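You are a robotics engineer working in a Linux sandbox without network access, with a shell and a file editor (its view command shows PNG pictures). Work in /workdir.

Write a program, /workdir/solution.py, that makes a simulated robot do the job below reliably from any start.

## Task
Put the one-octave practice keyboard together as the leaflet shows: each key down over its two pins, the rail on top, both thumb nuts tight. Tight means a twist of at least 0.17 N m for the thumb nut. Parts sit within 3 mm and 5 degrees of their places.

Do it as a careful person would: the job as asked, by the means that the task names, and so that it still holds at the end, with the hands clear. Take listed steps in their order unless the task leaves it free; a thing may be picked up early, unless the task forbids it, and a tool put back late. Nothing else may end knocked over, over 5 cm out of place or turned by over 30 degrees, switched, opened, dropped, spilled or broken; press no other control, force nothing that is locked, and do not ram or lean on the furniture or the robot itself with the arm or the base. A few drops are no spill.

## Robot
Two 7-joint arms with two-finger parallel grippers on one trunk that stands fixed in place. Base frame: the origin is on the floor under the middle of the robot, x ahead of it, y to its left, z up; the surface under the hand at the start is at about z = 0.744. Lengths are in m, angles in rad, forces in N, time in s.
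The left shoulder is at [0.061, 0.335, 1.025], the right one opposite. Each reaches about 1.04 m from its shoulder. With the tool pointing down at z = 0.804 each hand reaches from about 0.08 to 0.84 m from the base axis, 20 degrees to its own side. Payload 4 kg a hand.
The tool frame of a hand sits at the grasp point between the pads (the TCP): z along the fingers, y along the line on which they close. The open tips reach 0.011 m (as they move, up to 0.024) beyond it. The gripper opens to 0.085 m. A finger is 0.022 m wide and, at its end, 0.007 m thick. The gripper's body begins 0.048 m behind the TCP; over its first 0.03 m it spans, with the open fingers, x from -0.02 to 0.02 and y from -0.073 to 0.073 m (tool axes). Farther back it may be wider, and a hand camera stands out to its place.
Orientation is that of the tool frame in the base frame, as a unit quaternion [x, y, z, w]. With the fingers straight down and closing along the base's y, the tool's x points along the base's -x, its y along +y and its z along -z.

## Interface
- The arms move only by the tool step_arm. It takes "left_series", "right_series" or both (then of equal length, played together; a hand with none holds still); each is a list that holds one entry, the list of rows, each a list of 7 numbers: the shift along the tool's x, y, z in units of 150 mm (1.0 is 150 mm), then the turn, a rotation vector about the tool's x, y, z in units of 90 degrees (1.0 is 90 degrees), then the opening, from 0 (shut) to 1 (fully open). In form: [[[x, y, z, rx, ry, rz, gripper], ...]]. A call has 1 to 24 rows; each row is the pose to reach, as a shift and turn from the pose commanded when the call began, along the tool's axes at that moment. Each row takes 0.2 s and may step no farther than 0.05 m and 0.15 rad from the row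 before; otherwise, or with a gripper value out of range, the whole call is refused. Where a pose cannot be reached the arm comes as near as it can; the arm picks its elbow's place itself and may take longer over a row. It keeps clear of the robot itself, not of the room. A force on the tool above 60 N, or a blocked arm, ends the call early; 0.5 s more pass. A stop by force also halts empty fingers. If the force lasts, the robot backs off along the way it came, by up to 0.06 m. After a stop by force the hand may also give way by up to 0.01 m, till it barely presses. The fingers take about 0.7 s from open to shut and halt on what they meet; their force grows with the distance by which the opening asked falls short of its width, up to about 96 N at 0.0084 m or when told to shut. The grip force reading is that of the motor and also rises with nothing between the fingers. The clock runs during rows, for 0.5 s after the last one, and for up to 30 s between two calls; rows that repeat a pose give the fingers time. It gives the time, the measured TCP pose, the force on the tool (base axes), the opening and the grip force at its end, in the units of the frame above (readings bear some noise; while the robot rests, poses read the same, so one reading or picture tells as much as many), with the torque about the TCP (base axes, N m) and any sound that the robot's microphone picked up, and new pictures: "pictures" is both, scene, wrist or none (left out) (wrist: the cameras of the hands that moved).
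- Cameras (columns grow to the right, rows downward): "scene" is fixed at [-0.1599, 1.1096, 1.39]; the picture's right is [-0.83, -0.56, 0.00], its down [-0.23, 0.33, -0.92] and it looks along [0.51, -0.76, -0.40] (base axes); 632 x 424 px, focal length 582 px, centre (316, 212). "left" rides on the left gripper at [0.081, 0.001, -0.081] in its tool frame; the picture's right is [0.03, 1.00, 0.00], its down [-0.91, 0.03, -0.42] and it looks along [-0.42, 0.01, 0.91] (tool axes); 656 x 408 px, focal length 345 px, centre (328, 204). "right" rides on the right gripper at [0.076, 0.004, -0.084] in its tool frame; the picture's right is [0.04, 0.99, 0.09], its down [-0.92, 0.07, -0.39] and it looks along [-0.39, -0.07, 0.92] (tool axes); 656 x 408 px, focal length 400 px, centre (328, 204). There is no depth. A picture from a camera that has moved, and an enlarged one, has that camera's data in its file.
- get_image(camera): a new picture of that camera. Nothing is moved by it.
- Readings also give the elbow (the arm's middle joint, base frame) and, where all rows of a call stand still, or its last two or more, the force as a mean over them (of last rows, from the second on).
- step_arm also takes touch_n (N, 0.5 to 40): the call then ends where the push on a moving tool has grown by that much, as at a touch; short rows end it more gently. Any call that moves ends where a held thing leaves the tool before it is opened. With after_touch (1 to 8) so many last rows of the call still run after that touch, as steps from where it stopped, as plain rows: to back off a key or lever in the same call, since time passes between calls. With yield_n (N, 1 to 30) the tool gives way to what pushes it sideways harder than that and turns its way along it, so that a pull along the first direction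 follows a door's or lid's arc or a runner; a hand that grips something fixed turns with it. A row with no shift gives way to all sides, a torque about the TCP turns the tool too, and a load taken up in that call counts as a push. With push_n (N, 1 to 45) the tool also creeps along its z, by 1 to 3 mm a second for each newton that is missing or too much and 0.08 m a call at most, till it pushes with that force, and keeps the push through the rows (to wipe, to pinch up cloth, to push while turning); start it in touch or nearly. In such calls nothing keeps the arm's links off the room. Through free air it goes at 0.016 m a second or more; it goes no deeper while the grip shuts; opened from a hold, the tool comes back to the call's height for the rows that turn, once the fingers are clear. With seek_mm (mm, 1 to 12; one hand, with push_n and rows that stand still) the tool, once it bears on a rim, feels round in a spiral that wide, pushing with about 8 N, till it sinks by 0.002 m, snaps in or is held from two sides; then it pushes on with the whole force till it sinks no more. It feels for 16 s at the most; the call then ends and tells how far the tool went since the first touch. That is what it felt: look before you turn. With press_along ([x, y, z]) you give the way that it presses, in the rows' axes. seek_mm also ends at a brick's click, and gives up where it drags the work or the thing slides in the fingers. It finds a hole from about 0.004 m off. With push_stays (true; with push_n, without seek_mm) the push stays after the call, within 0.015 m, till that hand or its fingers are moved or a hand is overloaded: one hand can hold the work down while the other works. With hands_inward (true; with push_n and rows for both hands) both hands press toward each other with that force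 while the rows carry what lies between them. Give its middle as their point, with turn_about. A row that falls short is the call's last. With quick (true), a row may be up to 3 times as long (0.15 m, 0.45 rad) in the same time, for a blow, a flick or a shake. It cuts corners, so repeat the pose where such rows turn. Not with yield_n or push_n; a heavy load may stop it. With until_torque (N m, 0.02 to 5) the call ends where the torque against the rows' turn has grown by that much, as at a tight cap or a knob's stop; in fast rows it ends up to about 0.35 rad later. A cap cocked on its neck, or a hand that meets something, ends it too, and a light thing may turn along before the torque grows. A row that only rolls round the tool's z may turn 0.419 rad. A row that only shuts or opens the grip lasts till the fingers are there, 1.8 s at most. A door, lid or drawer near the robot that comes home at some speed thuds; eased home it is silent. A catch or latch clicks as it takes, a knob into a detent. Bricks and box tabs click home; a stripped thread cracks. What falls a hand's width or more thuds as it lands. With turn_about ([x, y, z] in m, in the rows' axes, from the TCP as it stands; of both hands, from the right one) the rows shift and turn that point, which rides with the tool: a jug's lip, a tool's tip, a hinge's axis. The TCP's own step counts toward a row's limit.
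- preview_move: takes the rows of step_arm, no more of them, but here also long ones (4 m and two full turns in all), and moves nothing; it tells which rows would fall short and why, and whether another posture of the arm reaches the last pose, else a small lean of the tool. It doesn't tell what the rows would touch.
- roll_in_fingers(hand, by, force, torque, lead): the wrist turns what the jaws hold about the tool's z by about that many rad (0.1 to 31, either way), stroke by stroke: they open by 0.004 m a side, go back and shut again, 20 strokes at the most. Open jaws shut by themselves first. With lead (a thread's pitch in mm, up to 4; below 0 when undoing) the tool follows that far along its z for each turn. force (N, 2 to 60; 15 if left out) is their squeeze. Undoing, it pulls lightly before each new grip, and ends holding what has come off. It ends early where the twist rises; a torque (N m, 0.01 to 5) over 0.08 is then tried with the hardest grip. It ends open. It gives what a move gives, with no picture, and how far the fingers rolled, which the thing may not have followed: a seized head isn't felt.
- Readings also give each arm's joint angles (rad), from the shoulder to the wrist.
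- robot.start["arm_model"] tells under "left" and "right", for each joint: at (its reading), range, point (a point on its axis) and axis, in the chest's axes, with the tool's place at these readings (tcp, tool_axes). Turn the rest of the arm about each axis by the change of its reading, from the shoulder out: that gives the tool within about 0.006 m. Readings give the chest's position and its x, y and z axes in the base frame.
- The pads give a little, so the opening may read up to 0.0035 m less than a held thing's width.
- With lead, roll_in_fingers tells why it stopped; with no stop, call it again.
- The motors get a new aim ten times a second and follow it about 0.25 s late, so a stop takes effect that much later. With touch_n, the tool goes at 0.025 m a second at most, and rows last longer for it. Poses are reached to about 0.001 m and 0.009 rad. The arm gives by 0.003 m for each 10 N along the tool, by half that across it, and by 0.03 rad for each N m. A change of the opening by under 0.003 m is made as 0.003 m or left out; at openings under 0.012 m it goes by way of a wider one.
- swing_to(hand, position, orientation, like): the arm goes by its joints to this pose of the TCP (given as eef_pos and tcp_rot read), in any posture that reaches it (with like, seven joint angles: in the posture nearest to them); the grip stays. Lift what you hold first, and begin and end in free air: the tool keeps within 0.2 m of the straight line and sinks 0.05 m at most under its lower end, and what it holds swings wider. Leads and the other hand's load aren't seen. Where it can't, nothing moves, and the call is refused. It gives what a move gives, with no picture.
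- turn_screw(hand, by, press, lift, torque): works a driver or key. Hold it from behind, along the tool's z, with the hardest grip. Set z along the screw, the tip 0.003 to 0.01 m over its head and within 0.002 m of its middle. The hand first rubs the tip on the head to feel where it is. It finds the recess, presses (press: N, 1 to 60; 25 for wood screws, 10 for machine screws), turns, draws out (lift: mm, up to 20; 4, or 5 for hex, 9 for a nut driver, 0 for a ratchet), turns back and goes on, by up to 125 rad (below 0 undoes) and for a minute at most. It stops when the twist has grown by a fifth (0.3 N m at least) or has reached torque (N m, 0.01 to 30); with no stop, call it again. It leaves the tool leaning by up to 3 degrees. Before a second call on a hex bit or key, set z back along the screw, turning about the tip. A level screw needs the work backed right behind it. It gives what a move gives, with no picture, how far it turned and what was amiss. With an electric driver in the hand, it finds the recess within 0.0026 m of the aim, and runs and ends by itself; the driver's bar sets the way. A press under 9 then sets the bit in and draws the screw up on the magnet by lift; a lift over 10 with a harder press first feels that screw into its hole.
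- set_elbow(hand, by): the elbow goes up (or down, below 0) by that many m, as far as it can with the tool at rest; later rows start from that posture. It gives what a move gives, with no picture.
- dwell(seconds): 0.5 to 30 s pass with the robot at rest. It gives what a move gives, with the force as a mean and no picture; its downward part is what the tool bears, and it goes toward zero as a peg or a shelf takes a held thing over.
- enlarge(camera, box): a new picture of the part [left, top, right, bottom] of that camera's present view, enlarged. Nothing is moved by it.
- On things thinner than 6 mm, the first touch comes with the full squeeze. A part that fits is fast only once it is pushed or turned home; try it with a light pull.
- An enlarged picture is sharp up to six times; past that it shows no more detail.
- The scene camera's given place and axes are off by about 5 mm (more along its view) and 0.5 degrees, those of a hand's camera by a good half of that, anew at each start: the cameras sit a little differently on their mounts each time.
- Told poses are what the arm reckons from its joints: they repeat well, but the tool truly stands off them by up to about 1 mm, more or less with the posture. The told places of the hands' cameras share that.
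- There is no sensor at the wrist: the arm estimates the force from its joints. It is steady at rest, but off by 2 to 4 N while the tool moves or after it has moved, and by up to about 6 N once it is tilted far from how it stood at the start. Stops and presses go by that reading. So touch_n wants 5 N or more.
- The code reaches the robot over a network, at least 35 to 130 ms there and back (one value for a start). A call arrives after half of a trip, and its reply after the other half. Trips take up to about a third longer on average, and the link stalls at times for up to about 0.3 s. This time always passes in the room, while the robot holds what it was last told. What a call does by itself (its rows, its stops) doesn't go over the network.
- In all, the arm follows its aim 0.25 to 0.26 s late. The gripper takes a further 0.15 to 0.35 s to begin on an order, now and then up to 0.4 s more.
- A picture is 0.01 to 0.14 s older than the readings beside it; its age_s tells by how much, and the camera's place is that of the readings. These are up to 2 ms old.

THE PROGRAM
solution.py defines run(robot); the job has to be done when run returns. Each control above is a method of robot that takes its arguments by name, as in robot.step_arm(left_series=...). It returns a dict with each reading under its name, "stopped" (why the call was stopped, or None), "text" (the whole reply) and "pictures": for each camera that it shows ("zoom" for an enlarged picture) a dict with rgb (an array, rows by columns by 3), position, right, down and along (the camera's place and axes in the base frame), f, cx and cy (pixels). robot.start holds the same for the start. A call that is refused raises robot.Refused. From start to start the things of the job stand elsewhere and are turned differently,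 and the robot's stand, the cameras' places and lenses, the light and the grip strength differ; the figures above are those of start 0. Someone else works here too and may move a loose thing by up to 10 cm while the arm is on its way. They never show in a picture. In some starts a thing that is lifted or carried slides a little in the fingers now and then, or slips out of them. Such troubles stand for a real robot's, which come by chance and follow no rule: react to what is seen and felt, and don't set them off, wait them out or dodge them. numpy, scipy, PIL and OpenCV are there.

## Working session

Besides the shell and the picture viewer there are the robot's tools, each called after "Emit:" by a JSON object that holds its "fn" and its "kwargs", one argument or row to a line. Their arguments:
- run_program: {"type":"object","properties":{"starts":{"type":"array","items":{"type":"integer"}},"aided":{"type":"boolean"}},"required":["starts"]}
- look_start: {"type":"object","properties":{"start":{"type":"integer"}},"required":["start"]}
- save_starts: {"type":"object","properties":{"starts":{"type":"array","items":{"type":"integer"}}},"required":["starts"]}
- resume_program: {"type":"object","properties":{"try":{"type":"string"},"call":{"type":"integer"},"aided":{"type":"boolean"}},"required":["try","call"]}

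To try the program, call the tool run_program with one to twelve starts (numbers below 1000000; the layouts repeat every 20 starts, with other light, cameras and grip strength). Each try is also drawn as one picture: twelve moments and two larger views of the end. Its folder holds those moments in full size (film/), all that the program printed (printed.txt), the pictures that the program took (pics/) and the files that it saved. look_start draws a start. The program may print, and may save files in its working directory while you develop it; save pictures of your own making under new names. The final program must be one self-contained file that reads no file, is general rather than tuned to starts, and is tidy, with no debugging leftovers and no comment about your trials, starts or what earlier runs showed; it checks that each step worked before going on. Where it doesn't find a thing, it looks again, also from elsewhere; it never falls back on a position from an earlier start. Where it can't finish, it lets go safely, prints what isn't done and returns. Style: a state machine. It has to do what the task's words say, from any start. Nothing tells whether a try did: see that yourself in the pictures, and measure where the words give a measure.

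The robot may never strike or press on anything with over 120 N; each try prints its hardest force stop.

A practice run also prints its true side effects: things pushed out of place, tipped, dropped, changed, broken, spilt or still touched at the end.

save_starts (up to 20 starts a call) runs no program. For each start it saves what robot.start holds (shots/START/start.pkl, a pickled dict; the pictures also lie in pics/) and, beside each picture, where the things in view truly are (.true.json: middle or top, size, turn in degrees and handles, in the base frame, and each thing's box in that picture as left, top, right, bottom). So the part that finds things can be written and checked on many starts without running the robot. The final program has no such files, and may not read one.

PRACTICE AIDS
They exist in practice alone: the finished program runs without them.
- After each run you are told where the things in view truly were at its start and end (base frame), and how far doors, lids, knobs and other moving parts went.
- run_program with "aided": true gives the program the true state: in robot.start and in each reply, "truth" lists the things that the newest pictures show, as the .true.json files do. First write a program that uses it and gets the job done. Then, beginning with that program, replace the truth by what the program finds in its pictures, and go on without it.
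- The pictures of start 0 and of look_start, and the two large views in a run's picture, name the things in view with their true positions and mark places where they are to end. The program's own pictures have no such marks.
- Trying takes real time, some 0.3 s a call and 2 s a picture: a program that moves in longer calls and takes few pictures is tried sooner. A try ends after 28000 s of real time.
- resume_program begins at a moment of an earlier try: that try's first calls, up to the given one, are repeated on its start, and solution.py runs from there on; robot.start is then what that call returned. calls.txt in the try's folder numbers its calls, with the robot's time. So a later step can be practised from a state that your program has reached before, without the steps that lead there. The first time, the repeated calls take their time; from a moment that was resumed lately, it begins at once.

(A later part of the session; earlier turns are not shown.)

View /workdir/pics/a.png

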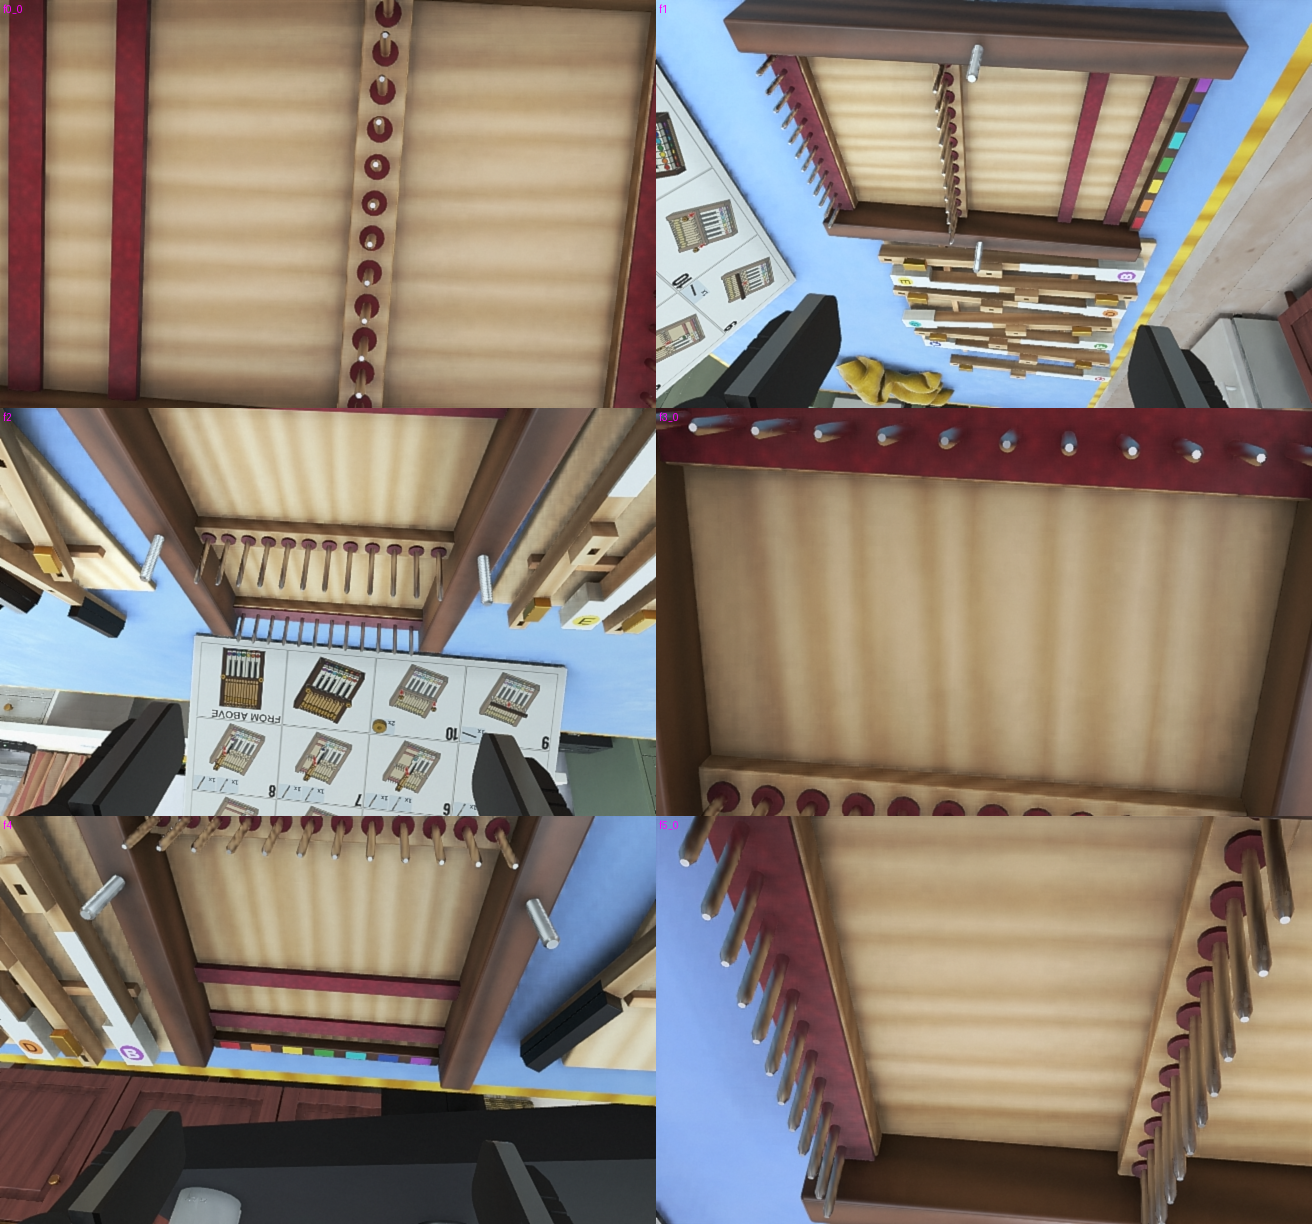

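View /workdir/pics/b.png

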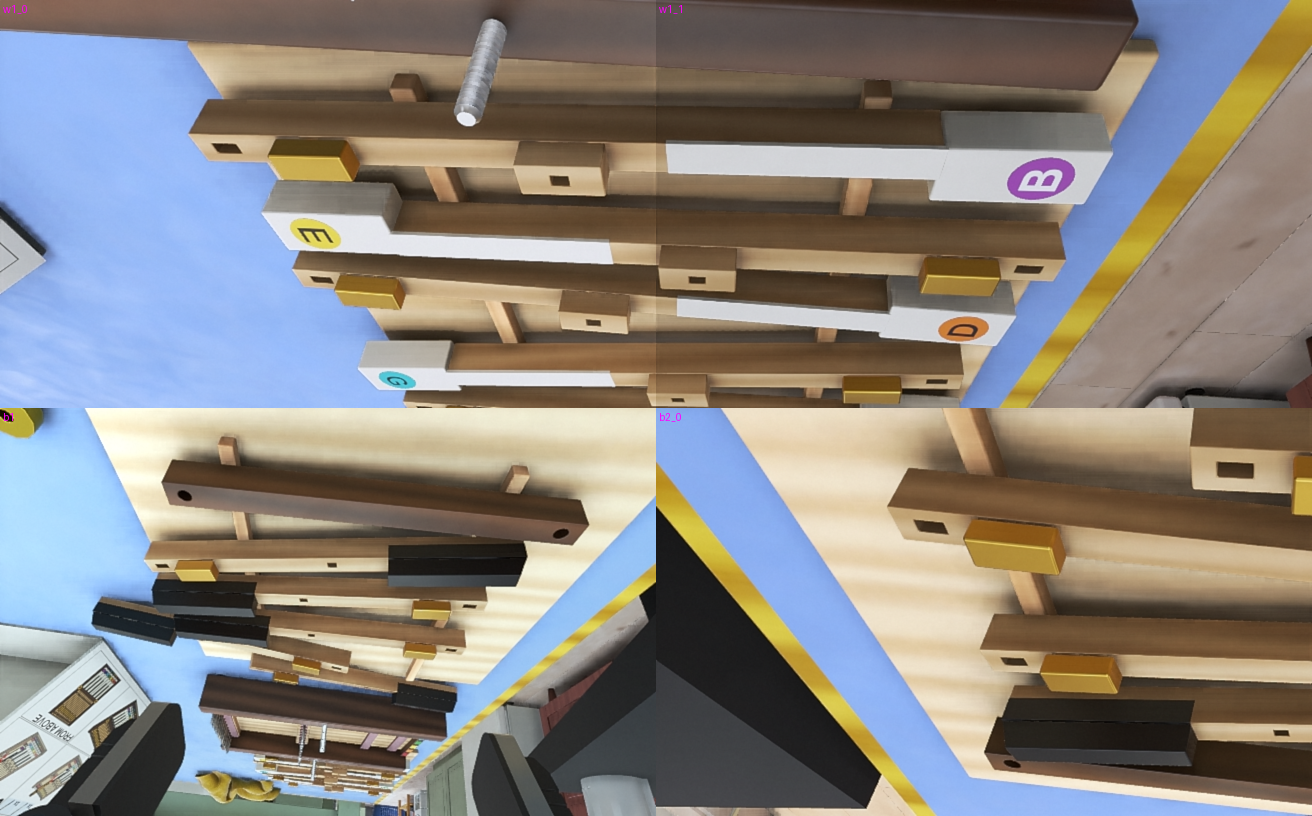

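View /workdir/pics/c.png

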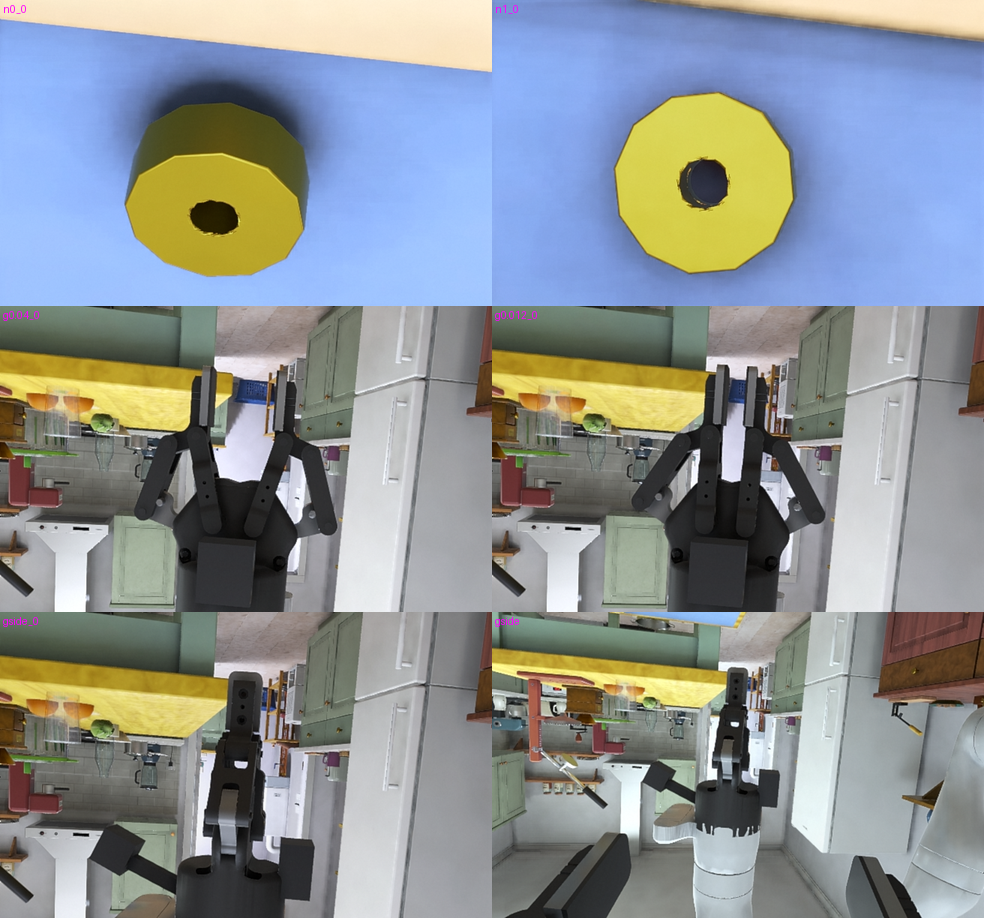

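```bash
cd /workdir; cat > dev/geo0.py <<'E'
import numpy as np,cv2,pickle
from scipy.spatial.transform import Rotation as Rot
o=pickle.load(open('runs/006_start0/out.pkl','rb'))
def ray(k,u,v):
    p=o[k];d=p['along']+p['right']*(u-p['cx'])/p['f']+p['down']*(v-p['cy'])/p['f']
    return p['position'],d/np.linalg.norm(d)
def tri(obs):
    A=np.zeros((3,3));b=np.zeros(3)
    for ob in obs:
        c,d=ray(*ob);M=np.eye(3)-np.outer(d,d);A+=M;b+=M@c
    x=np.linalg.solve(A,b)
    return x,[round(1000*np.linalg.norm(np.cross(x-ray(*ob)[0],ray(*ob)[1])),1) for ob in obs]
def onz(k,u,v,z):
    c,d=ray(k,u,v);return c+d*(z-c[2])/d[2]
def loc(x,c,yaw):
    return np.round(Rot.from_euler('z',-yaw,degrees=True).apply(x-np.array(c))*1000,1)
E
python3 - <<'E'
exec(open('dev/geo0.py').read())
F=([0.524,0.017,0.744],-16)
def T(n,obs,F=F):
    x,e=tri(obs);print(n,loc(x,*F),e)
T('stud-',[('f1',315,78),('f2',146,169),('f4',552,126)])
T('stud+',[('f1',323,269),('f2',488,192),('f4',86,97)])
T('studbase-',[('f1',322,50),('f2',158,133),('f4',534,90)])
T('studbase+',[('f1',322,245),('f2',484,151),('f4',118,66)])
T('bal tip -',[('f2',197,174),('f4',516,50),('f5_0',629,103)])
T('bal tip +',[('f2',442,191),('f4',125,31)])
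T('bal base -',[('f2',208,130),('f4',498,16),('f5_0',590,37)])
T('rear tip -',[('f2',238,232),('f5_0',28,46),('f1',103,73)])
T('rear tip -2',[('f5_0',51,100),('f3_0',605,50)])
T('cheek front outer-',[('f1',592,47),('f4',470,273)])
T('cheek front inner-',[('f1',574,78),('f4',440,271)])
T('purple',[('f1',547,86),('f4',420,243)])
T('red',[('f1',483,223),('f4',230,229)])
T('felt1 rear +',[('f1',402,221),('f4',197,150)])
T('felt1 front +',[('f1',415,223),('f4',201,164)])
T('felt2 rear +',[('f1',448,223),('f4',212,196)])
T('felt2 front +',[('f1',463,225),('f4',215,209)])
T('back felt front +',[('f1',190,206),('f5_0',216,340)])
for z in (0.755,0.765):
  print(z,[loc(onz('f0_0',u,200,z),*F)[0] for u in (9,44,112,145,352,373,399,627,634)])
W=([0.538,0.166,0.759],-13)
for n,k,u,v,z in [('rear','w1_0',190,133,17),('rear','w1_0',208,160,17),('slot','w1_0',212,143,17),('slot','w1_0',242,154,17),('wt','w1_0',268,162,23),('wt','w1_0',352,181,23),('btn','w1_0',514,165,25),('btn','w1_0',606,196,25),('hole','w1_0',549,175,25),('hole','w1_0',570,186,25),('tail','w1_1',10,143,17),('tail','w1_1',12,172,17),('head','w1_1',289,147,17),('head','w1_1',273,199,17),('head','w1_1',456,152,17),('head','w1_1',426,204,17),('dot','w1_1',385,178,17),('botrear','w1_0',207,100,0),('botfront','w1_1',448,114,0)]:
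    print(n,loc(onz(k,u,v,0.759+z/1000),*W))
B=([0.449,-0.334,0.759],-3)
for n,k,u,v,z in [('rear','b1',145,149,17),('slot','b1',161,155,17),('wt','b1',174,163,23),('wt','b1',217,173,23),('hole','b1',332,157,17),('blk','b1',388,138,0),('blk','b1',388,178,27),('front','b1',524,135,0),('front','b1',527,150,17),('front','b1',517,178,27)]:
    print('B',n,loc(onz(k,u,v,0.759+z/1000),*B))
E
```

```text
stud- [ -1.4 -89.8  75.1] [np.float64(3.0), np.float64(2.8), np.float64(2.7)]
stud+ [-1.2 88.9 74.8] [np.float64(0.7), np.float64(2.2), np.float64(2.6)]
studbase- [ -1.4 -90.3  50.2] [np.float64(2.5), np.float64(2.8), np.float64(3.4)]
studbase+ [ 0.3 88.6 49.9] [np.float64(2.7), np.float64(2.7), np.float64(2.5)]
bal tip - [ 21.1 -72.1  62.1] [np.float64(2.9), np.float64(2.9), np.float64(3.0)]
bal tip + [19.9 70.8 63.5] [np.float64(1.8), np.float64(1.8)]
bal base - [ 21.5 -69.3  34.4] [np.float64(7.0), np.float64(1.4), np.float64(7.2)]
rear tip - [126.9 -74.5  57.1] [np.float64(2.4), np.float64(2.0), np.float64(0.8)]
rear tip -2 [126.1 -58.3  56.8] [np.float64(3.3), np.float64(3.3)]
cheek front outer- [-136.3  -96.8   46. ] [np.float64(1.4), np.float64(1.4)]
cheek front inner- [-136.7  -78.    45.3] [np.float64(2.3), np.float64(2.3)]
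purple [-131.3  -63.9   29.1] [np.float64(0.7), np.float64(0.7)]
red [-132.1   68.3   29.4] [np.float64(1.3), np.float64(1.3)]
felt1 rear + [-65.5  77.7  26.2] [np.float64(0.9), np.float64(0.9)]
felt1 front + [-76.6  78.   26.5] [np.float64(0.4), np.float64(0.4)]
felt2 rear + [-105.4   77.3   24.6] [np.float64(0.9), np.float64(0.9)]
felt2 front + [-118.3   78.1   24.7] [np.float64(0.7), np.float64(0.7)]
back felt front + [117.   62.   39.1] [np.float64(1.3), np.float64(1.3)]
0.755 [np.float64(-129.3), np.float64(-114.8), np.float64(-86.9), np.float64(-73.5), np.float64(8.5), np.float64(16.7), np.float64(26.7), np.float64(112.6), np.float64(115.1)]
0.765 [np.float64(-124.4), np.float64(-110.4), np.float64(-83.4), np.float64(-70.4), np.float64(9.0), np.float64(16.9), np.float64(26.6), np.float64(109.7), np.float64(112.2)]
rear [137.3  -6.5  17. ]
rear [138.3   5.4  17. ]
slot [132.4  -2.4  17. ]
slot [125.    2.2  17. ]
wt [112.3  -1.1  23. ]
wt [88.5  6.5 23. ]
btn [34.1 -5.  25. ]
btn [ 8.8  7.3 25. ]
hole [24.5 -1.2 25. ]
hole [19.1  3.3 25. ]
tail [-9.2 -7.2 17. ]
tail [-9.1  4.9 17. ]
head [-86.   -8.3  17. ]
head [-86.3  13.4  17. ]
head [-129.3   -7.9   17. ]
head [-129.4   13.6   17. ]
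dot [-114.6    3.    17. ]
botrear [140.5  -4.    0. ]
botfront [-131.4   -5.3    0. ]
B rear [112.6  -5.6  17. ]
B slot [105.    0.2  17. ]
B wt [94.5  0.8 23. ]
B wt [70.5 11.  23. ]
B hole [-2.2  4.  17. ]
B blk [-34.3   7.3   0. ]
B blk [-34.7  11.2  27. ]
B front [-110.8    6.9    0. ]
B front [-108.   -0.   17.]
B front [-104.3   11.5   27. ]
```

```bash
cd /workdir
cat > dev/ba0.py <<'E'
exec(open('dev/geo0.py').read())
from scipy.optimize import least_squares
import copy
o0=copy.deepcopy({k:{a:b for a,b in v.items() if a!='rgb'} for k,v in o.items()})
PTS={'stud-':[('f1',315,78),('f2',146,169),('f4',552,126)],
'stud+':[('f1',323,269),('f2',488,192),('f4',86,97)],
'studbase-':[('f1',322,50),('f2',158,133),('f4',534,90)],
'studbase+':[('f1',322,245),('f2',484,151),('f4',118,66)],
'bal tip -':[('f2',197,174),('f4',516,50),('f5_0',629,103)],
'bal tip +':[('f2',442,191),('f4',125,31),],
'bal tip 7':[('f2',329,184),('f4',334,43),('f0_0',375,165)],
'rear tip -':[('f2',238,232),('f5_0',28,46),('f1',103,73)],
'rear tip -2':[('f5_0',51,100),('f3_0',605,50)],
'rear tip -3':[('f5_0',70,147),('f3_0',540,46)],
'cheek front outer-':[('f1',592,47),('f4',470,273)],
'cheek front inner-':[('f1',574,78),('f4',440,271)],
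'purple':[('f1',547,86),('f4',420,243)],
'red':[('f1',483,223),('f4',230,229)],
'felt1 rear +':[('f1',402,221),('f4',197,150)],
'felt1 front +':[('f1',415,223),('f4',201,164)],
'felt2 rear +':[('f1',448,223),('f4',212,196)],
'felt2 front +':[('f1',463,225),('f4',215,209)],
'B':[('f1',471,276),('f4',132,237),('w1_1',385,178)],
'Bhole':[('f1',333,268),('f4',19,73),('w1_0',560,181),('f2',594,144)],
'E':[('f1',251,281),('w1_0',315,235),('f2',584,213)],
'nut':[('n0_0',286,290),('n1_0',283,244)],
'washer+':[('f2',439,145),('f3_0',66,390)],
}
del PTS['bal tip 7']
def setc(x):
    for k,p in o0.items():
        C=np.array([p['right'],p['down'],p['along']]).T
        o[k]['position']=p['position']+C@x[:3]
        C=C@Rot.from_rotvec(x[3:]).as_matrix()
        o[k]['right'],o[k]['down'],o[k]['along']=C.T
def res(x):
    setc(x);r=[]
    for obs in PTS.values():
        X,_=tri(obs)
        for ob in obs:
            c,d=ray(*ob);r+=list(np.cross(X-c,d)*1000)
    return np.r_[r,x[:3]/0.003*0.5,x[3:]/0.005*0.5]
s=least_squares(res,np.zeros(6),loss='soft_l1',f_scale=.5,x_scale=1e-3);setc(s.x)
if __name__=='__main__':
  print(s.x)
  F=([0.524,0.017,0.744],-16)
  for n,obs in PTS.items():
    x,e=tri(obs);print(n,loc(x,*F),np.array(e))
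E
python3 dev/ba0.py; python3 - <<'E'
import pickle,numpy as np,glob
from scipy.spatial.transform import Rotation as Rot
A=[]
for f in glob.glob('/workdir/shots/*/start.pkl'):
    s=pickle.load(open(f,'rb'))
    for n in ('left','right'):
        c=s['pictures'][n];R=Rot.from_quat(s[n+'_tcp_rot']).as_matrix()
        A.append([*(R.T@(c['position']-s[n+'_eef_pos'])),*(R.T@c['along']),(R.T@c['right'])[0],c['f'],*c['rgb'].shape[:2],*s[n+'_eef_pos']])
np.set_printoptions(precision=3,suppress=True,linewidth=150)
A=np.array(A);print(A.min(0));print(A.max(0));print(A.std(0))
E
```

```text
[ 0.00356074 -0.00417917  0.00061076 -0.00208733 -0.001562   -0.00130094]
stud- [ -1.2 -90.8  70. ] [0.4 0.4 0.2]
stud+ [-2.5 90.7 69.1] [0.7 0.5 0.7]
studbase- [ -1.3 -91.3  44.9] [0.5 0.6 0.7]
studbase+ [-0.7 90.2 43.9] [1.4 0.9 0.9]
bal tip - [ 21.1 -73.1  57.7] [0.2 0.1 0.1]
bal tip + [20.5 72.2 57.3] [0.4 0.4]
rear tip - [126.5 -73.6  51.5] [0.2 0.7 0.5]
rear tip -2 [126.6 -60.1  51.9] [0.1 0.1]
rear tip -3 [126.6 -47.2  51.9] [0.1 0.1]
cheek front outer- [-137.8  -99.7   41.6] [0.2 0.2]
cheek front inner- [-138.3  -80.8   40.8] [0.7 0.7]
purple [-133.   -66.6   24.3] [0.9 0.9]
red [-135.1   67.8   23.4] [0.1 0.1]
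felt1 rear + [-67.9  77.9  19.5] [0.6 0.6]
felt1 front + [-79.1  78.2  19.9] [1. 1.]
felt2 rear + [-108.2   77.3   18.3] [0.3 0.3]
felt2 front + [-121.2   77.9   18.4] [0.5 0.5]
B [-143.3  139.9   31.5] [0.2 0.7 0.6]
Bhole [ -9.4 143.7  38.7] [3.8 1.8 1.1 1.3]
E [ 81.6 187.7  33.1] [0.2 0.6 0.7]
nut [  50.4 -495.8   14.5] [0.1 0.1]
washer+ [20.6 71.8 25.5] [0.2 0.2]
[  0.073  -0.007  -0.086  -0.504  -0.068   0.862  -0.097 336.8   408.    656.      0.405  -0.301   0.98 ]
[  0.084   0.006  -0.078  -0.35    0.071   0.935   0.104 426.3   408.    656.      0.554   0.536   1.094]
[ 0.003  0.004  0.002  0.043  0.039  0.02   0.051 26.991  0.     0.     0.036  0.216  0.034]
```

```bash
mkdir -p /workdir/src; cd /workdir; cat > src/00_head.py <<'E'
"""Assembles the one-octave practice keyboard: twelve keys, the rail and two thumb nuts.

The parts are found in the hand cameras' pictures by fitting their shapes to colours and edges. The
cameras are calibrated on the keyboard frame. A state machine then takes the parts in the leaflet's
order, measures each in the fingers, sets it on its pins or studs and checks that it sits there.
"""
import itertools

import cv2
import numpy as np
from scipy import ndimage
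from scipy.spatial.transform import Rotation

MM = 0.001
X, Y, Z = np.eye(3)


# ---------------------------------------------------------------------------------------- geometry

def unit(v):
    return v / np.maximum(np.linalg.norm(v, axis=-1, keepdims=True), 1e-12)


def turn(vector):
    """The rotation matrix of a rotation vector (or of an array of them)."""
    return Rotation.from_rotvec(vector).as_matrix()


def rotvec(matrix):
    return Rotation.from_matrix(matrix).as_rotvec()


def wrap(angle):
    return (angle + np.pi) % (2 * np.pi) - np.pi


def heading(v):
    return np.arctan2(v[1], v[0])


def mm(*values):
    return np.array(values, float) * MM


class Pose:
    """A rigid placement: the axes R and the origin p."""

    def __init__(self, R=None, p=(0, 0, 0)):
        self.R = np.eye(3) if R is None else np.array(R, float)
        self.p = np.array(p, float)

    def __call__(self, points):
        return points @ self.R.T + self.p

    def __matmul__(self, other):
        return Pose(self.R @ other.R, self(other.p))

    def inv(self):
        return Pose(self.R.T, -self.p @ self.R)

    def shifted(self, by):
        return Pose(self.R, self.p + by)

    def turned(self, vector, about=None):
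        about = self.p if about is None else about
        R = turn(vector)
        return Pose(R @ self.R, about + R @ (self.p - about))

    def minus(self, other):
        """The shift and the turn that lead from the other pose to this one."""
        return np.r_[self.p - other.p, rotvec(self.R @ other.R.T)]

    def plus(self, step):
        return Pose(turn(step[3:]) @ self.R, self.p + step[:3])


E
cat > dev/fit0.py <<'E'
exec(open('src/00_head.py').read())
exec(open('dev/ba0.py').read().replace("__name__=='__main__'","False"))
class Sh:
    def __init__(s): s.E=[];s.B=[]
    def edge(s,a,b,na,nb,n,r=0):
        a,b=np.array(a,float),np.array(b,float)
        for t in (np.arange(n)+1)/(n+1): s.E.append(np.r_[(a+(b-a)*t)*MM,unit(b-a),na,nb,r*MM])
    def box(s,x0,x1,y0,y1,z0,z1,nx,ny,nz=2,top=None,bottom=True):
        top=top or (x0,x1,y0,y1)
        s.B.append(mm(max(x0,top[0]),top[2],z0,x1,top[3],z1))
        lo=[(x0,y0,z0),(x1,y0,z0),(x1,y1,z0),(x0,y1,z0)];x0,x1,y0,y1=top
        hi=[(x0,y0,z1),(x1,y0,z1),(x1,y1,z1),(x0,y1,z1)];N=[-Y,X,Y,-X]
        for i in range(4):
            n=(nx,ny)[i%2]
            s.edge(hi[i],hi[(i+1)%4],Z,N[i],n)
            if bottom:s.edge(lo[i],lo[(i+1)%4],-Z,N[i],n)
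            s.edge(lo[i],hi[i],N[i-1],N[i],nz)
    def rect(s,x0,x1,y0,y1,z,nx,ny):
        hi=[(x0,y0,z),(x1,y0,z),(x1,y1,z),(x0,y1,z)]
        for i in range(4): s.edge(hi[i],hi[(i+1)%4],Z,Z,(nx,ny)[i%2])
    def circle(s,x,y,z,r,n):
        for a in np.arange(n)*2*np.pi/n: s.E.append(np.r_[mm(x+r*np.cos(a),y+r*np.sin(a),z),-np.sin(a),np.cos(a),0,Z,Z,0])
    def rod(s,x,y,z0,z1,r,n):
        for k in (-r,r): s.edge((x,y,z0),(x,y,z1),Z,-Z,n,k)
    def done(s): s.E=np.array(s.E);s.B=np.array(s.B).reshape(-1,6);return s
D=dict(pitch=13.25,rx=106,sx=-22,sy=91,sz=71,sr=3,st=2,cz=44,cy0=81,cy1=100.5,cx0=-160.5,cx1=119.5,fl=16,
 f1a=-142,f1b=-129,f1z=18.4,f2a=-100,f2b=-88.7,f2z=19.8,ba=-8,bb=8,bz=24.5,wz=26,wr=4.6,ka=93,kb=116,kz=26,pz=57.7,qz=51.8,pr=1.5,pt=0.85,
 px=-155,pw=3.5,ph=7,pp=22.6,sz2=24,sla=-160.5,slb=-151,
 w=5.8,h=17,rear=114,wf=-150.5,hx=-108,hw=10.7,tx=-31,dx=-136,dr=7.5,b0=-12.5,b1=12.5,bw=5.8,bh=25,hl=2.7,hy=2.2,s0=102,s1=110,sy2=2.2,w0=70,w1=94,ww=4.5,wh=24,
 bf=-105,bx=-31,tf=-101,tw=4.5,tw0=5.2,th=27,hl2=2.7,oB=-4.7,oE=-3,oD=0,oG=1.3,rl=100.5,rw=7.2,rh=17,rr=3.7,ry=91,nr=11.8,nh=14,ni=3.2)
def frame(d):
    globals().update({'_'+k:v for k,v in d.items()});s=Sh()
    s.box(_cx0,_cx1,_cy0,_cy1,0,_cz,30,3);s.box(_cx0,_cx1,-_cy1,-_cy0,0,_cz,30,3)
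    s.B.append(mm(_cx0,-_cy0-1,-1,_cx1,_cy0+1,_fl))
    s.rect(_f1a,_f1b,-_cy0,_cy0,_f1z,0,24);s.rect(_f2a,_f2b,-_cy0,_cy0,_f2z,0,24);s.rect(_ka,_kb,-_cy0,_cy0,_kz,0,24)
    s.rect(_ba,_bb,-_cy0,_cy0,_bz,0,24);s.rect(_sla,_slb,-_cy0,_cy0,_sz2,0,24)
    for i in range(12):
        y=(5.5-i)*_pitch
        s.circle(0,y,_wz,_wr,10);s.circle(0,y,_pz,_pt,6);s.circle(_rx,y,_qz,_pt,6)
        s.rod(0,y,_wz,_pz-2,_pr,4);s.rod(_rx,y,_kz,_qz-2,_pr,4)
    for i in range(7):
        y=(3-i)*_pp;s.rect(_px-_pw,_px+_pw,y-_ph,y+_ph,_sz2,2,3)
    for y in(-_sy,_sy): s.rod(_sx,y,_cz,_sz-1,_sr,10);s.circle(_sx,y,_sz,_st,10)
    return s.done()
def keybase(s):
    s.box(_w0,_w1,-_ww,_ww,_h,_wh,8,4);s.rect(_s0,_s1,-_sy2,_sy2,_h,4,3)
def white(n):
  def f(d):
    globals().update({'_'+k:v for k,v in d.items()});s=Sh();o_=d['o'+n]
    s.box(_hx-1,_rear,-_w,_w,0,_h,40,4,4);s.box(_wf,_hx,o_-_hw,o_+_hw,0,_h,10,6,4);keybase(s)
    s.box(_b0,_b1,-_bw,_bw,_h,_bh,8,4,bottom=False);s.rect(-_hl,_hl,-_hy,_hy,_bh,3,3);s.edge((_tx,-_w,_h),(_tx,_w,_h),Z,Z,4);s.circle(_dx,o_,_h,_dr,12)
    return s.done()
  return f
def black(d):
    globals().update({'_'+k:v for k,v in d.items()});s=Sh()
    s.box(_bx,_rear,-_w,_w,0,_h,30,4,4);s.box(_bf,_bx,-_w,_w,0,_h,15,4,4);s.box(_bf+1,_bx,-_tw0,_tw0,_h,_th,15,4,top=(_tf,_bx,-_tw,_tw),bottom=False);keybase(s);s.rect(-_hl2,_hl2,-_hy,_hy,_h,3,3)
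    return s.done()
def rail(d):
    globals().update({'_'+k:v for k,v in d.items()});s=Sh()
    s.box(-_rl,_rl,-_rw,_rw,0,_rh,30,5,5)
    for x in(-_ry,_ry):s.circle(x,0,_rh,_rr,12)
    return s.done()
def nut(d):
    globals().update({'_'+k:v for k,v in d.items()});s=Sh()
    s.circle(0,0,_nh,_nr,25);s.circle(0,0,_nh,_ni,12)
    return s.done()
def cam(k):
    p=o[k];return Pose(np.array([p['right'],p['down'],p['along']]).T,p['position'])
def proj(k,C,W):
    q=C.inv()(W);p=o[k];return q[:,:2]/q[:,2:]*p['f']+[p['cx']-.5,p['cy']-.5]
def pts(sh,pose,C):
    e=pose.inv()(C.p);E=sh.E;v=e-E[:,:3]
    return E[:,:3]+E[:,12:]*unit(np.cross(E[:,3:6],v)),e
def visible(sh,P,e):
    v=e-P;u=unit(v);E=sh.E
    ok=((u*E[:,6:9]).sum(1)>.1)|((u*E[:,9:12]).sum(1)>.1)
    for b in sh.B:
        t0=(b[:3]+2e-4-P)/v;t1=(b[3:]-2e-4-P)/v
        ok&=~(np.maximum(np.minimum(t0,t1).max(1),0)<np.maximum(t0,t1).min(1))
    return ok
IM={k:cv2.GaussianBlur(p['rgb'].astype(np.float32),(0,0),.6) for k,p in o.items()}
def measure(sh,pose,k,C,rng):
    P,e=pts(sh,pose,C);W=pose(P);uv=proj(k,C,W)
    ok=visible(sh,P,e)&(uv>4).all(1)&(uv<[651,403]).all(1)&(C.inv()(W)[:,2]>.02)
    i=np.nonzero(ok)[0]
    if not len(i):return None
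    uv=uv[i];t=unit(proj(k,C,W[i]+sh.E[i,3:6]@pose.R.T*1e-4)-uv);n=t[:,::-1]*[1,-1]
    r=max(1.5,rng*o[k]['f']/np.median(C.inv()(W[i])[:,2]));s=np.arange(-int(2*r)-2,int(2*r)+3)*.5
    pr=0
    for a in(-1,0,1):
        q=(uv[:,None]+s[None,:,None]*n[:,None]+a*t[:,None]).astype(np.float32)
        pr=pr+cv2.remap(IM[k],q[...,0],q[...,1],cv2.INTER_CUBIC,borderMode=cv2.BORDER_REPLICATE)/3
    g=np.linalg.norm(pr[:,2:]-pr[:,:-2],axis=2);s=s[2:-2]
    a,b,c=g[:,:-2],g[:,1:-1],g[:,2:]
    sc=np.where((b>a)&(b>=c)&(b>8),np.sqrt(b)*np.exp(-(s/r)**2),0);j=sc.argmax(1);m=np.arange(len(j))
    off=s[j]+.25*(a-c)[m,j]/np.minimum((a-2*b+c)[m,j],-1e-6);f=sc[m,j]>0
    return i[f],(uv+n*off[:,None])[f],n[f]
def P0(c,yaw,dx): 
    R=turn(Z*np.radians(yaw));return Pose(R,np.array(c)+R@mm(dx,0,0))
fv=[k for k in o if k[0]=='f']
wv=['w1','w1_0','w1_1','f1','f2','f4','f5','f0'];bv=[k for k in o if k[0]=='b']
OB=[[frame,P0((.524,.017,.744),-16,20.8),fv],
 [white('B'),P0((.538,.166,.759),-13,18),wv],[white('E'),P0((.543,.204,.759),167,18),wv[:3]],[white('D'),P0((.555,.238,.759),-16,18),wv[:3]],
 [black,P0((.449,-.334,.759),-3,-4.5),bv],[black,P0((.463,-.299,.759),174,-4.5),bv],[black,P0((.468,-.252,.759),167,-4.5),bv],
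 [rail,P0((.417,-.372,.759),-13,0),bv],[nut,P0((.436,-.473,.744),0,0),['n0_0','n1_0']]]
CAM={k:cam(k) for k in o}
def draw(ks,out):
    ims=[]
    for k in ks:
        im=cv2.resize(o[k]['rgb'],None,fx=2,fy=2,interpolation=cv2.INTER_CUBIC)
        for f,pose,vs in OB:
            sh=f(D);P,e=pts(sh,pose,CAM[k]);ok=visible(sh,P,e)&(CAM[k].inv()(pose(P))[:,2]>.02)
            for u in proj(k,CAM[k],pose(P[ok])): cv2.circle(im,tuple(int(x) for x in np.clip((u*2+.5)*16,-1e6,1e6)),24,(0,255,0),-1,cv2.LINE_AA,4)
        ims.append(im)
    cv2.imwrite(out,np.vstack(ims)[...,::-1])
def iterate(rng,sd):
    names=list(D);grp=sorted({k.split('_')[0] for _,_,vs in OB for k in vs})
    N=len(names)+6*len(OB)+6*len(grp)+6;H=np.zeros((N,N));g=np.zeros(N);allr=[]
    for oi,(f,pose,vs) in enumerate(OB):
        sh=f(D);dS=[(f({**D,n:D[n]+.01})) for n in names]
        for k in vs:
            C=CAM[k];m=measure(sh,pose,k,C,rng)
            if m is None or not len(m[0]):continue
            i,obs,n=m;W=pose(pts(sh,pose,C)[0][i]);uv=proj(k,C,W);r=((uv-obs)*n).sum(1)
            a=np.stack([((proj(k,C,W+e*1e-6)-uv)*n).sum(1)/1e-6 for e in np.eye(3)],1)
            J=np.zeros((len(i),N))
            for j,s2 in enumerate(dS):
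                if not np.array_equal(s2.E,sh.E):J[:,j]=((pose(pts(s2,pose,C)[0][i])-W)*a).sum(1)/.01
            b=len(names)+6*oi;J[:,b:b+6]=np.c_[a,np.cross(W-pose.p,a)]
            b=len(names)+6*len(OB)+6*grp.index(k.split('_')[0]);J[:,b:b+6]=-np.c_[a,np.cross(W-C.p,a)]
            J[:,-6:]=-np.c_[a@C.R,np.cross(W-C.p,a)@C.R]
            sg=np.maximum(.4,np.linalg.norm(a,axis=1)*rng/4);w=1/(sg**2+r**2)/2
            H+=J.T@(J*w[:,None]);g+=J.T@(w*r);allr+=list(r)
    pr=np.r_[[1/sd**2]*len(names),np.tile(1/np.r_[[2e-3]*2,1e-4,1e-4,1e-4,.02]**2,len(OB)),np.tile(1/np.r_[[3e-4]*3,[7e-4]*3]**2,len(grp)),[1e5]*6]
    cur=np.r_[[0]*len(names),np.concatenate([ob[1].minus(p) for ob,p in zip(OB,OB0)]),ACC.reshape(-1)[:6*len(grp)],[0]*6]
    x=-np.linalg.solve(H+np.diag(pr),g+pr*cur)
    for j,n in enumerate(names):D[n]+=x[j]
    x=x[len(names):].reshape(-1,6)
    for ob,s in zip(OB,x):ob[1]=ob[1].plus(s)
    for k in CAM:
        if k.split('_')[0] in grp:
            C=CAM[k];CAM[k]=C.plus(x[len(OB)+grp.index(k.split('_')[0])]+np.r_[C.R@x[-1,:3],C.R@x[-1,3:]])
    ACC[:len(grp)]+=x[len(OB):-1]
    print(rng,len(allr),np.median(np.abs(allr)))
OB0=[ob[1] for ob in OB];ACC=np.zeros((30,6))
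if __name__=='__main__':
    for rng,sd in [(3e-3,.01)]*3+[(3e-3,1)]*3+[(2e-3,1)]*3+[(1e-3,1)]*3+[(.6e-3,1)]*2: iterate(rng,sd)
    print({k:round(float(v),2) for k,v in D.items()})
    print(np.round(ACC[:12]*1000,1))
    pickle.dump((D,[(ob[1].R,ob[1].p) for ob in OB],{k:(c.R,c.p) for k,c in CAM.items()}),open('dev/fit0.pkl','wb'))
    draw(['f1_0','f3'],'pics/a.png');draw(['w1_0','b1'],'pics/b.png')
E
time python3 dev/fit0.py 2>&1 | tail -22
```

```text
0.003 14286 0.6319776773452784
0.002 13983 0.5126746930181884
0.002 13990 0.4641240891069096
0.002 14005 0.4479151815176089
0.001 13528 0.397391378879561
0.001 13517 0.38097310811282264
0.001 13511 0.36739835143090044
0.0006 13182 0.34119834005830346
0.0006 13167 0.3330016434192524
{'pitch': 13.17, 'rx': 105.98, 'sx': -22.31, 'sy': 90.94, 'sz': 70.42, 'sr': 2.49, 'st': 2.22, 'cz': 41.72, 'cy0': 80.39, 'cy1': 99.42, 'cx0': -159.71, 'cx1': 118.33, 'fl': 16.0, 'f1a': -142.18, 'f1b': -127.77, 'f1z': 18.82, 'f2a': -100.46, 'f2b': -88.53, 'f2z': 19.57, 'ba': -8.32, 'bb': 8.5, 'bz': 21.89, 'wz': 23.36, 'wr': 4.9, 'ka': 95.32, 'kb': 115.26, 'kz': 22.88, 'pz': 57.02, 'qz': 51.07, 'pr': 1.66, 'pt': 0.71, 'px': -156.18, 'pw': 3.92, 'ph': 6.91, 'pp': 22.63, 'sz2': 22.94, 'sla': -160.05, 'slb': -150.81, 'w': 5.96, 'h': 15.1, 'rear': 115.32, 'wf': -148.89, 'hx': -105.77, 'hw': 10.68, 'tx': -29.84, 'dx': -135.69, 'dr': 6.95, 'b0': -12.49, 'b1': 12.53, 'bw': 6.06, 'bh': 24.71, 'hl': 2.71, 'hy': 2.05, 's0': 101.83, 's1': 109.89, 'sy2': 2.08, 'w0': 70.67, 'w1': 93.18, 'ww': 5.3, 'wh': 22.52, 'bf': -103.98, 'bx': -31.94, 'tf': -99.12, 'tw': 5.06, 'tw0': 5.15, 'th': 26.58, 'hl2': 2.66, 'oB': 0.28, 'oE': 4.79, 'oD': -0.5, 'oG': 1.3, 'rl': 100.09, 'rw': 7.05, 'rh': 16.92, 'rr': 3.34, 'ry': 90.7, 'nr': 11.6, 'nh': 14.11, 'ni': 3.37}
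[[-0.2  0.1 -0.4 -0.4 -0.2  0.2]
 [ 0.2 -0.1  0.1 -0.9 -0.4 -0.4]
 [ 0.1  0.   0.   0.6 -0.5  0.1]
 [-0.   0.   0.  -0.2  0.  -0.2]
 [-0.1 -0.1 -0.1  0.3 -0.8 -0.5]
 [ 0.2 -0.2 -0.4  0.4  0.1 -0.5]
 [ 0.2  0.4  0.1 -0.4  0.6  0.2]
 [ 0.1 -0.1  0.2 -0.8  1.2  1.1]
 [-0.2 -0.   0.1  0.2 -0.2 -0.5]
 [ 0.  -0.  -0.   0.  -0.   0. ]
 [-0.   0.   0.   0.   0.  -0. ]
 [-0.1  0.   0.3 -0.3 -0.3  0.3]]
real	0m57.258s
user	1m11.514s
sys	0m0.315s
```

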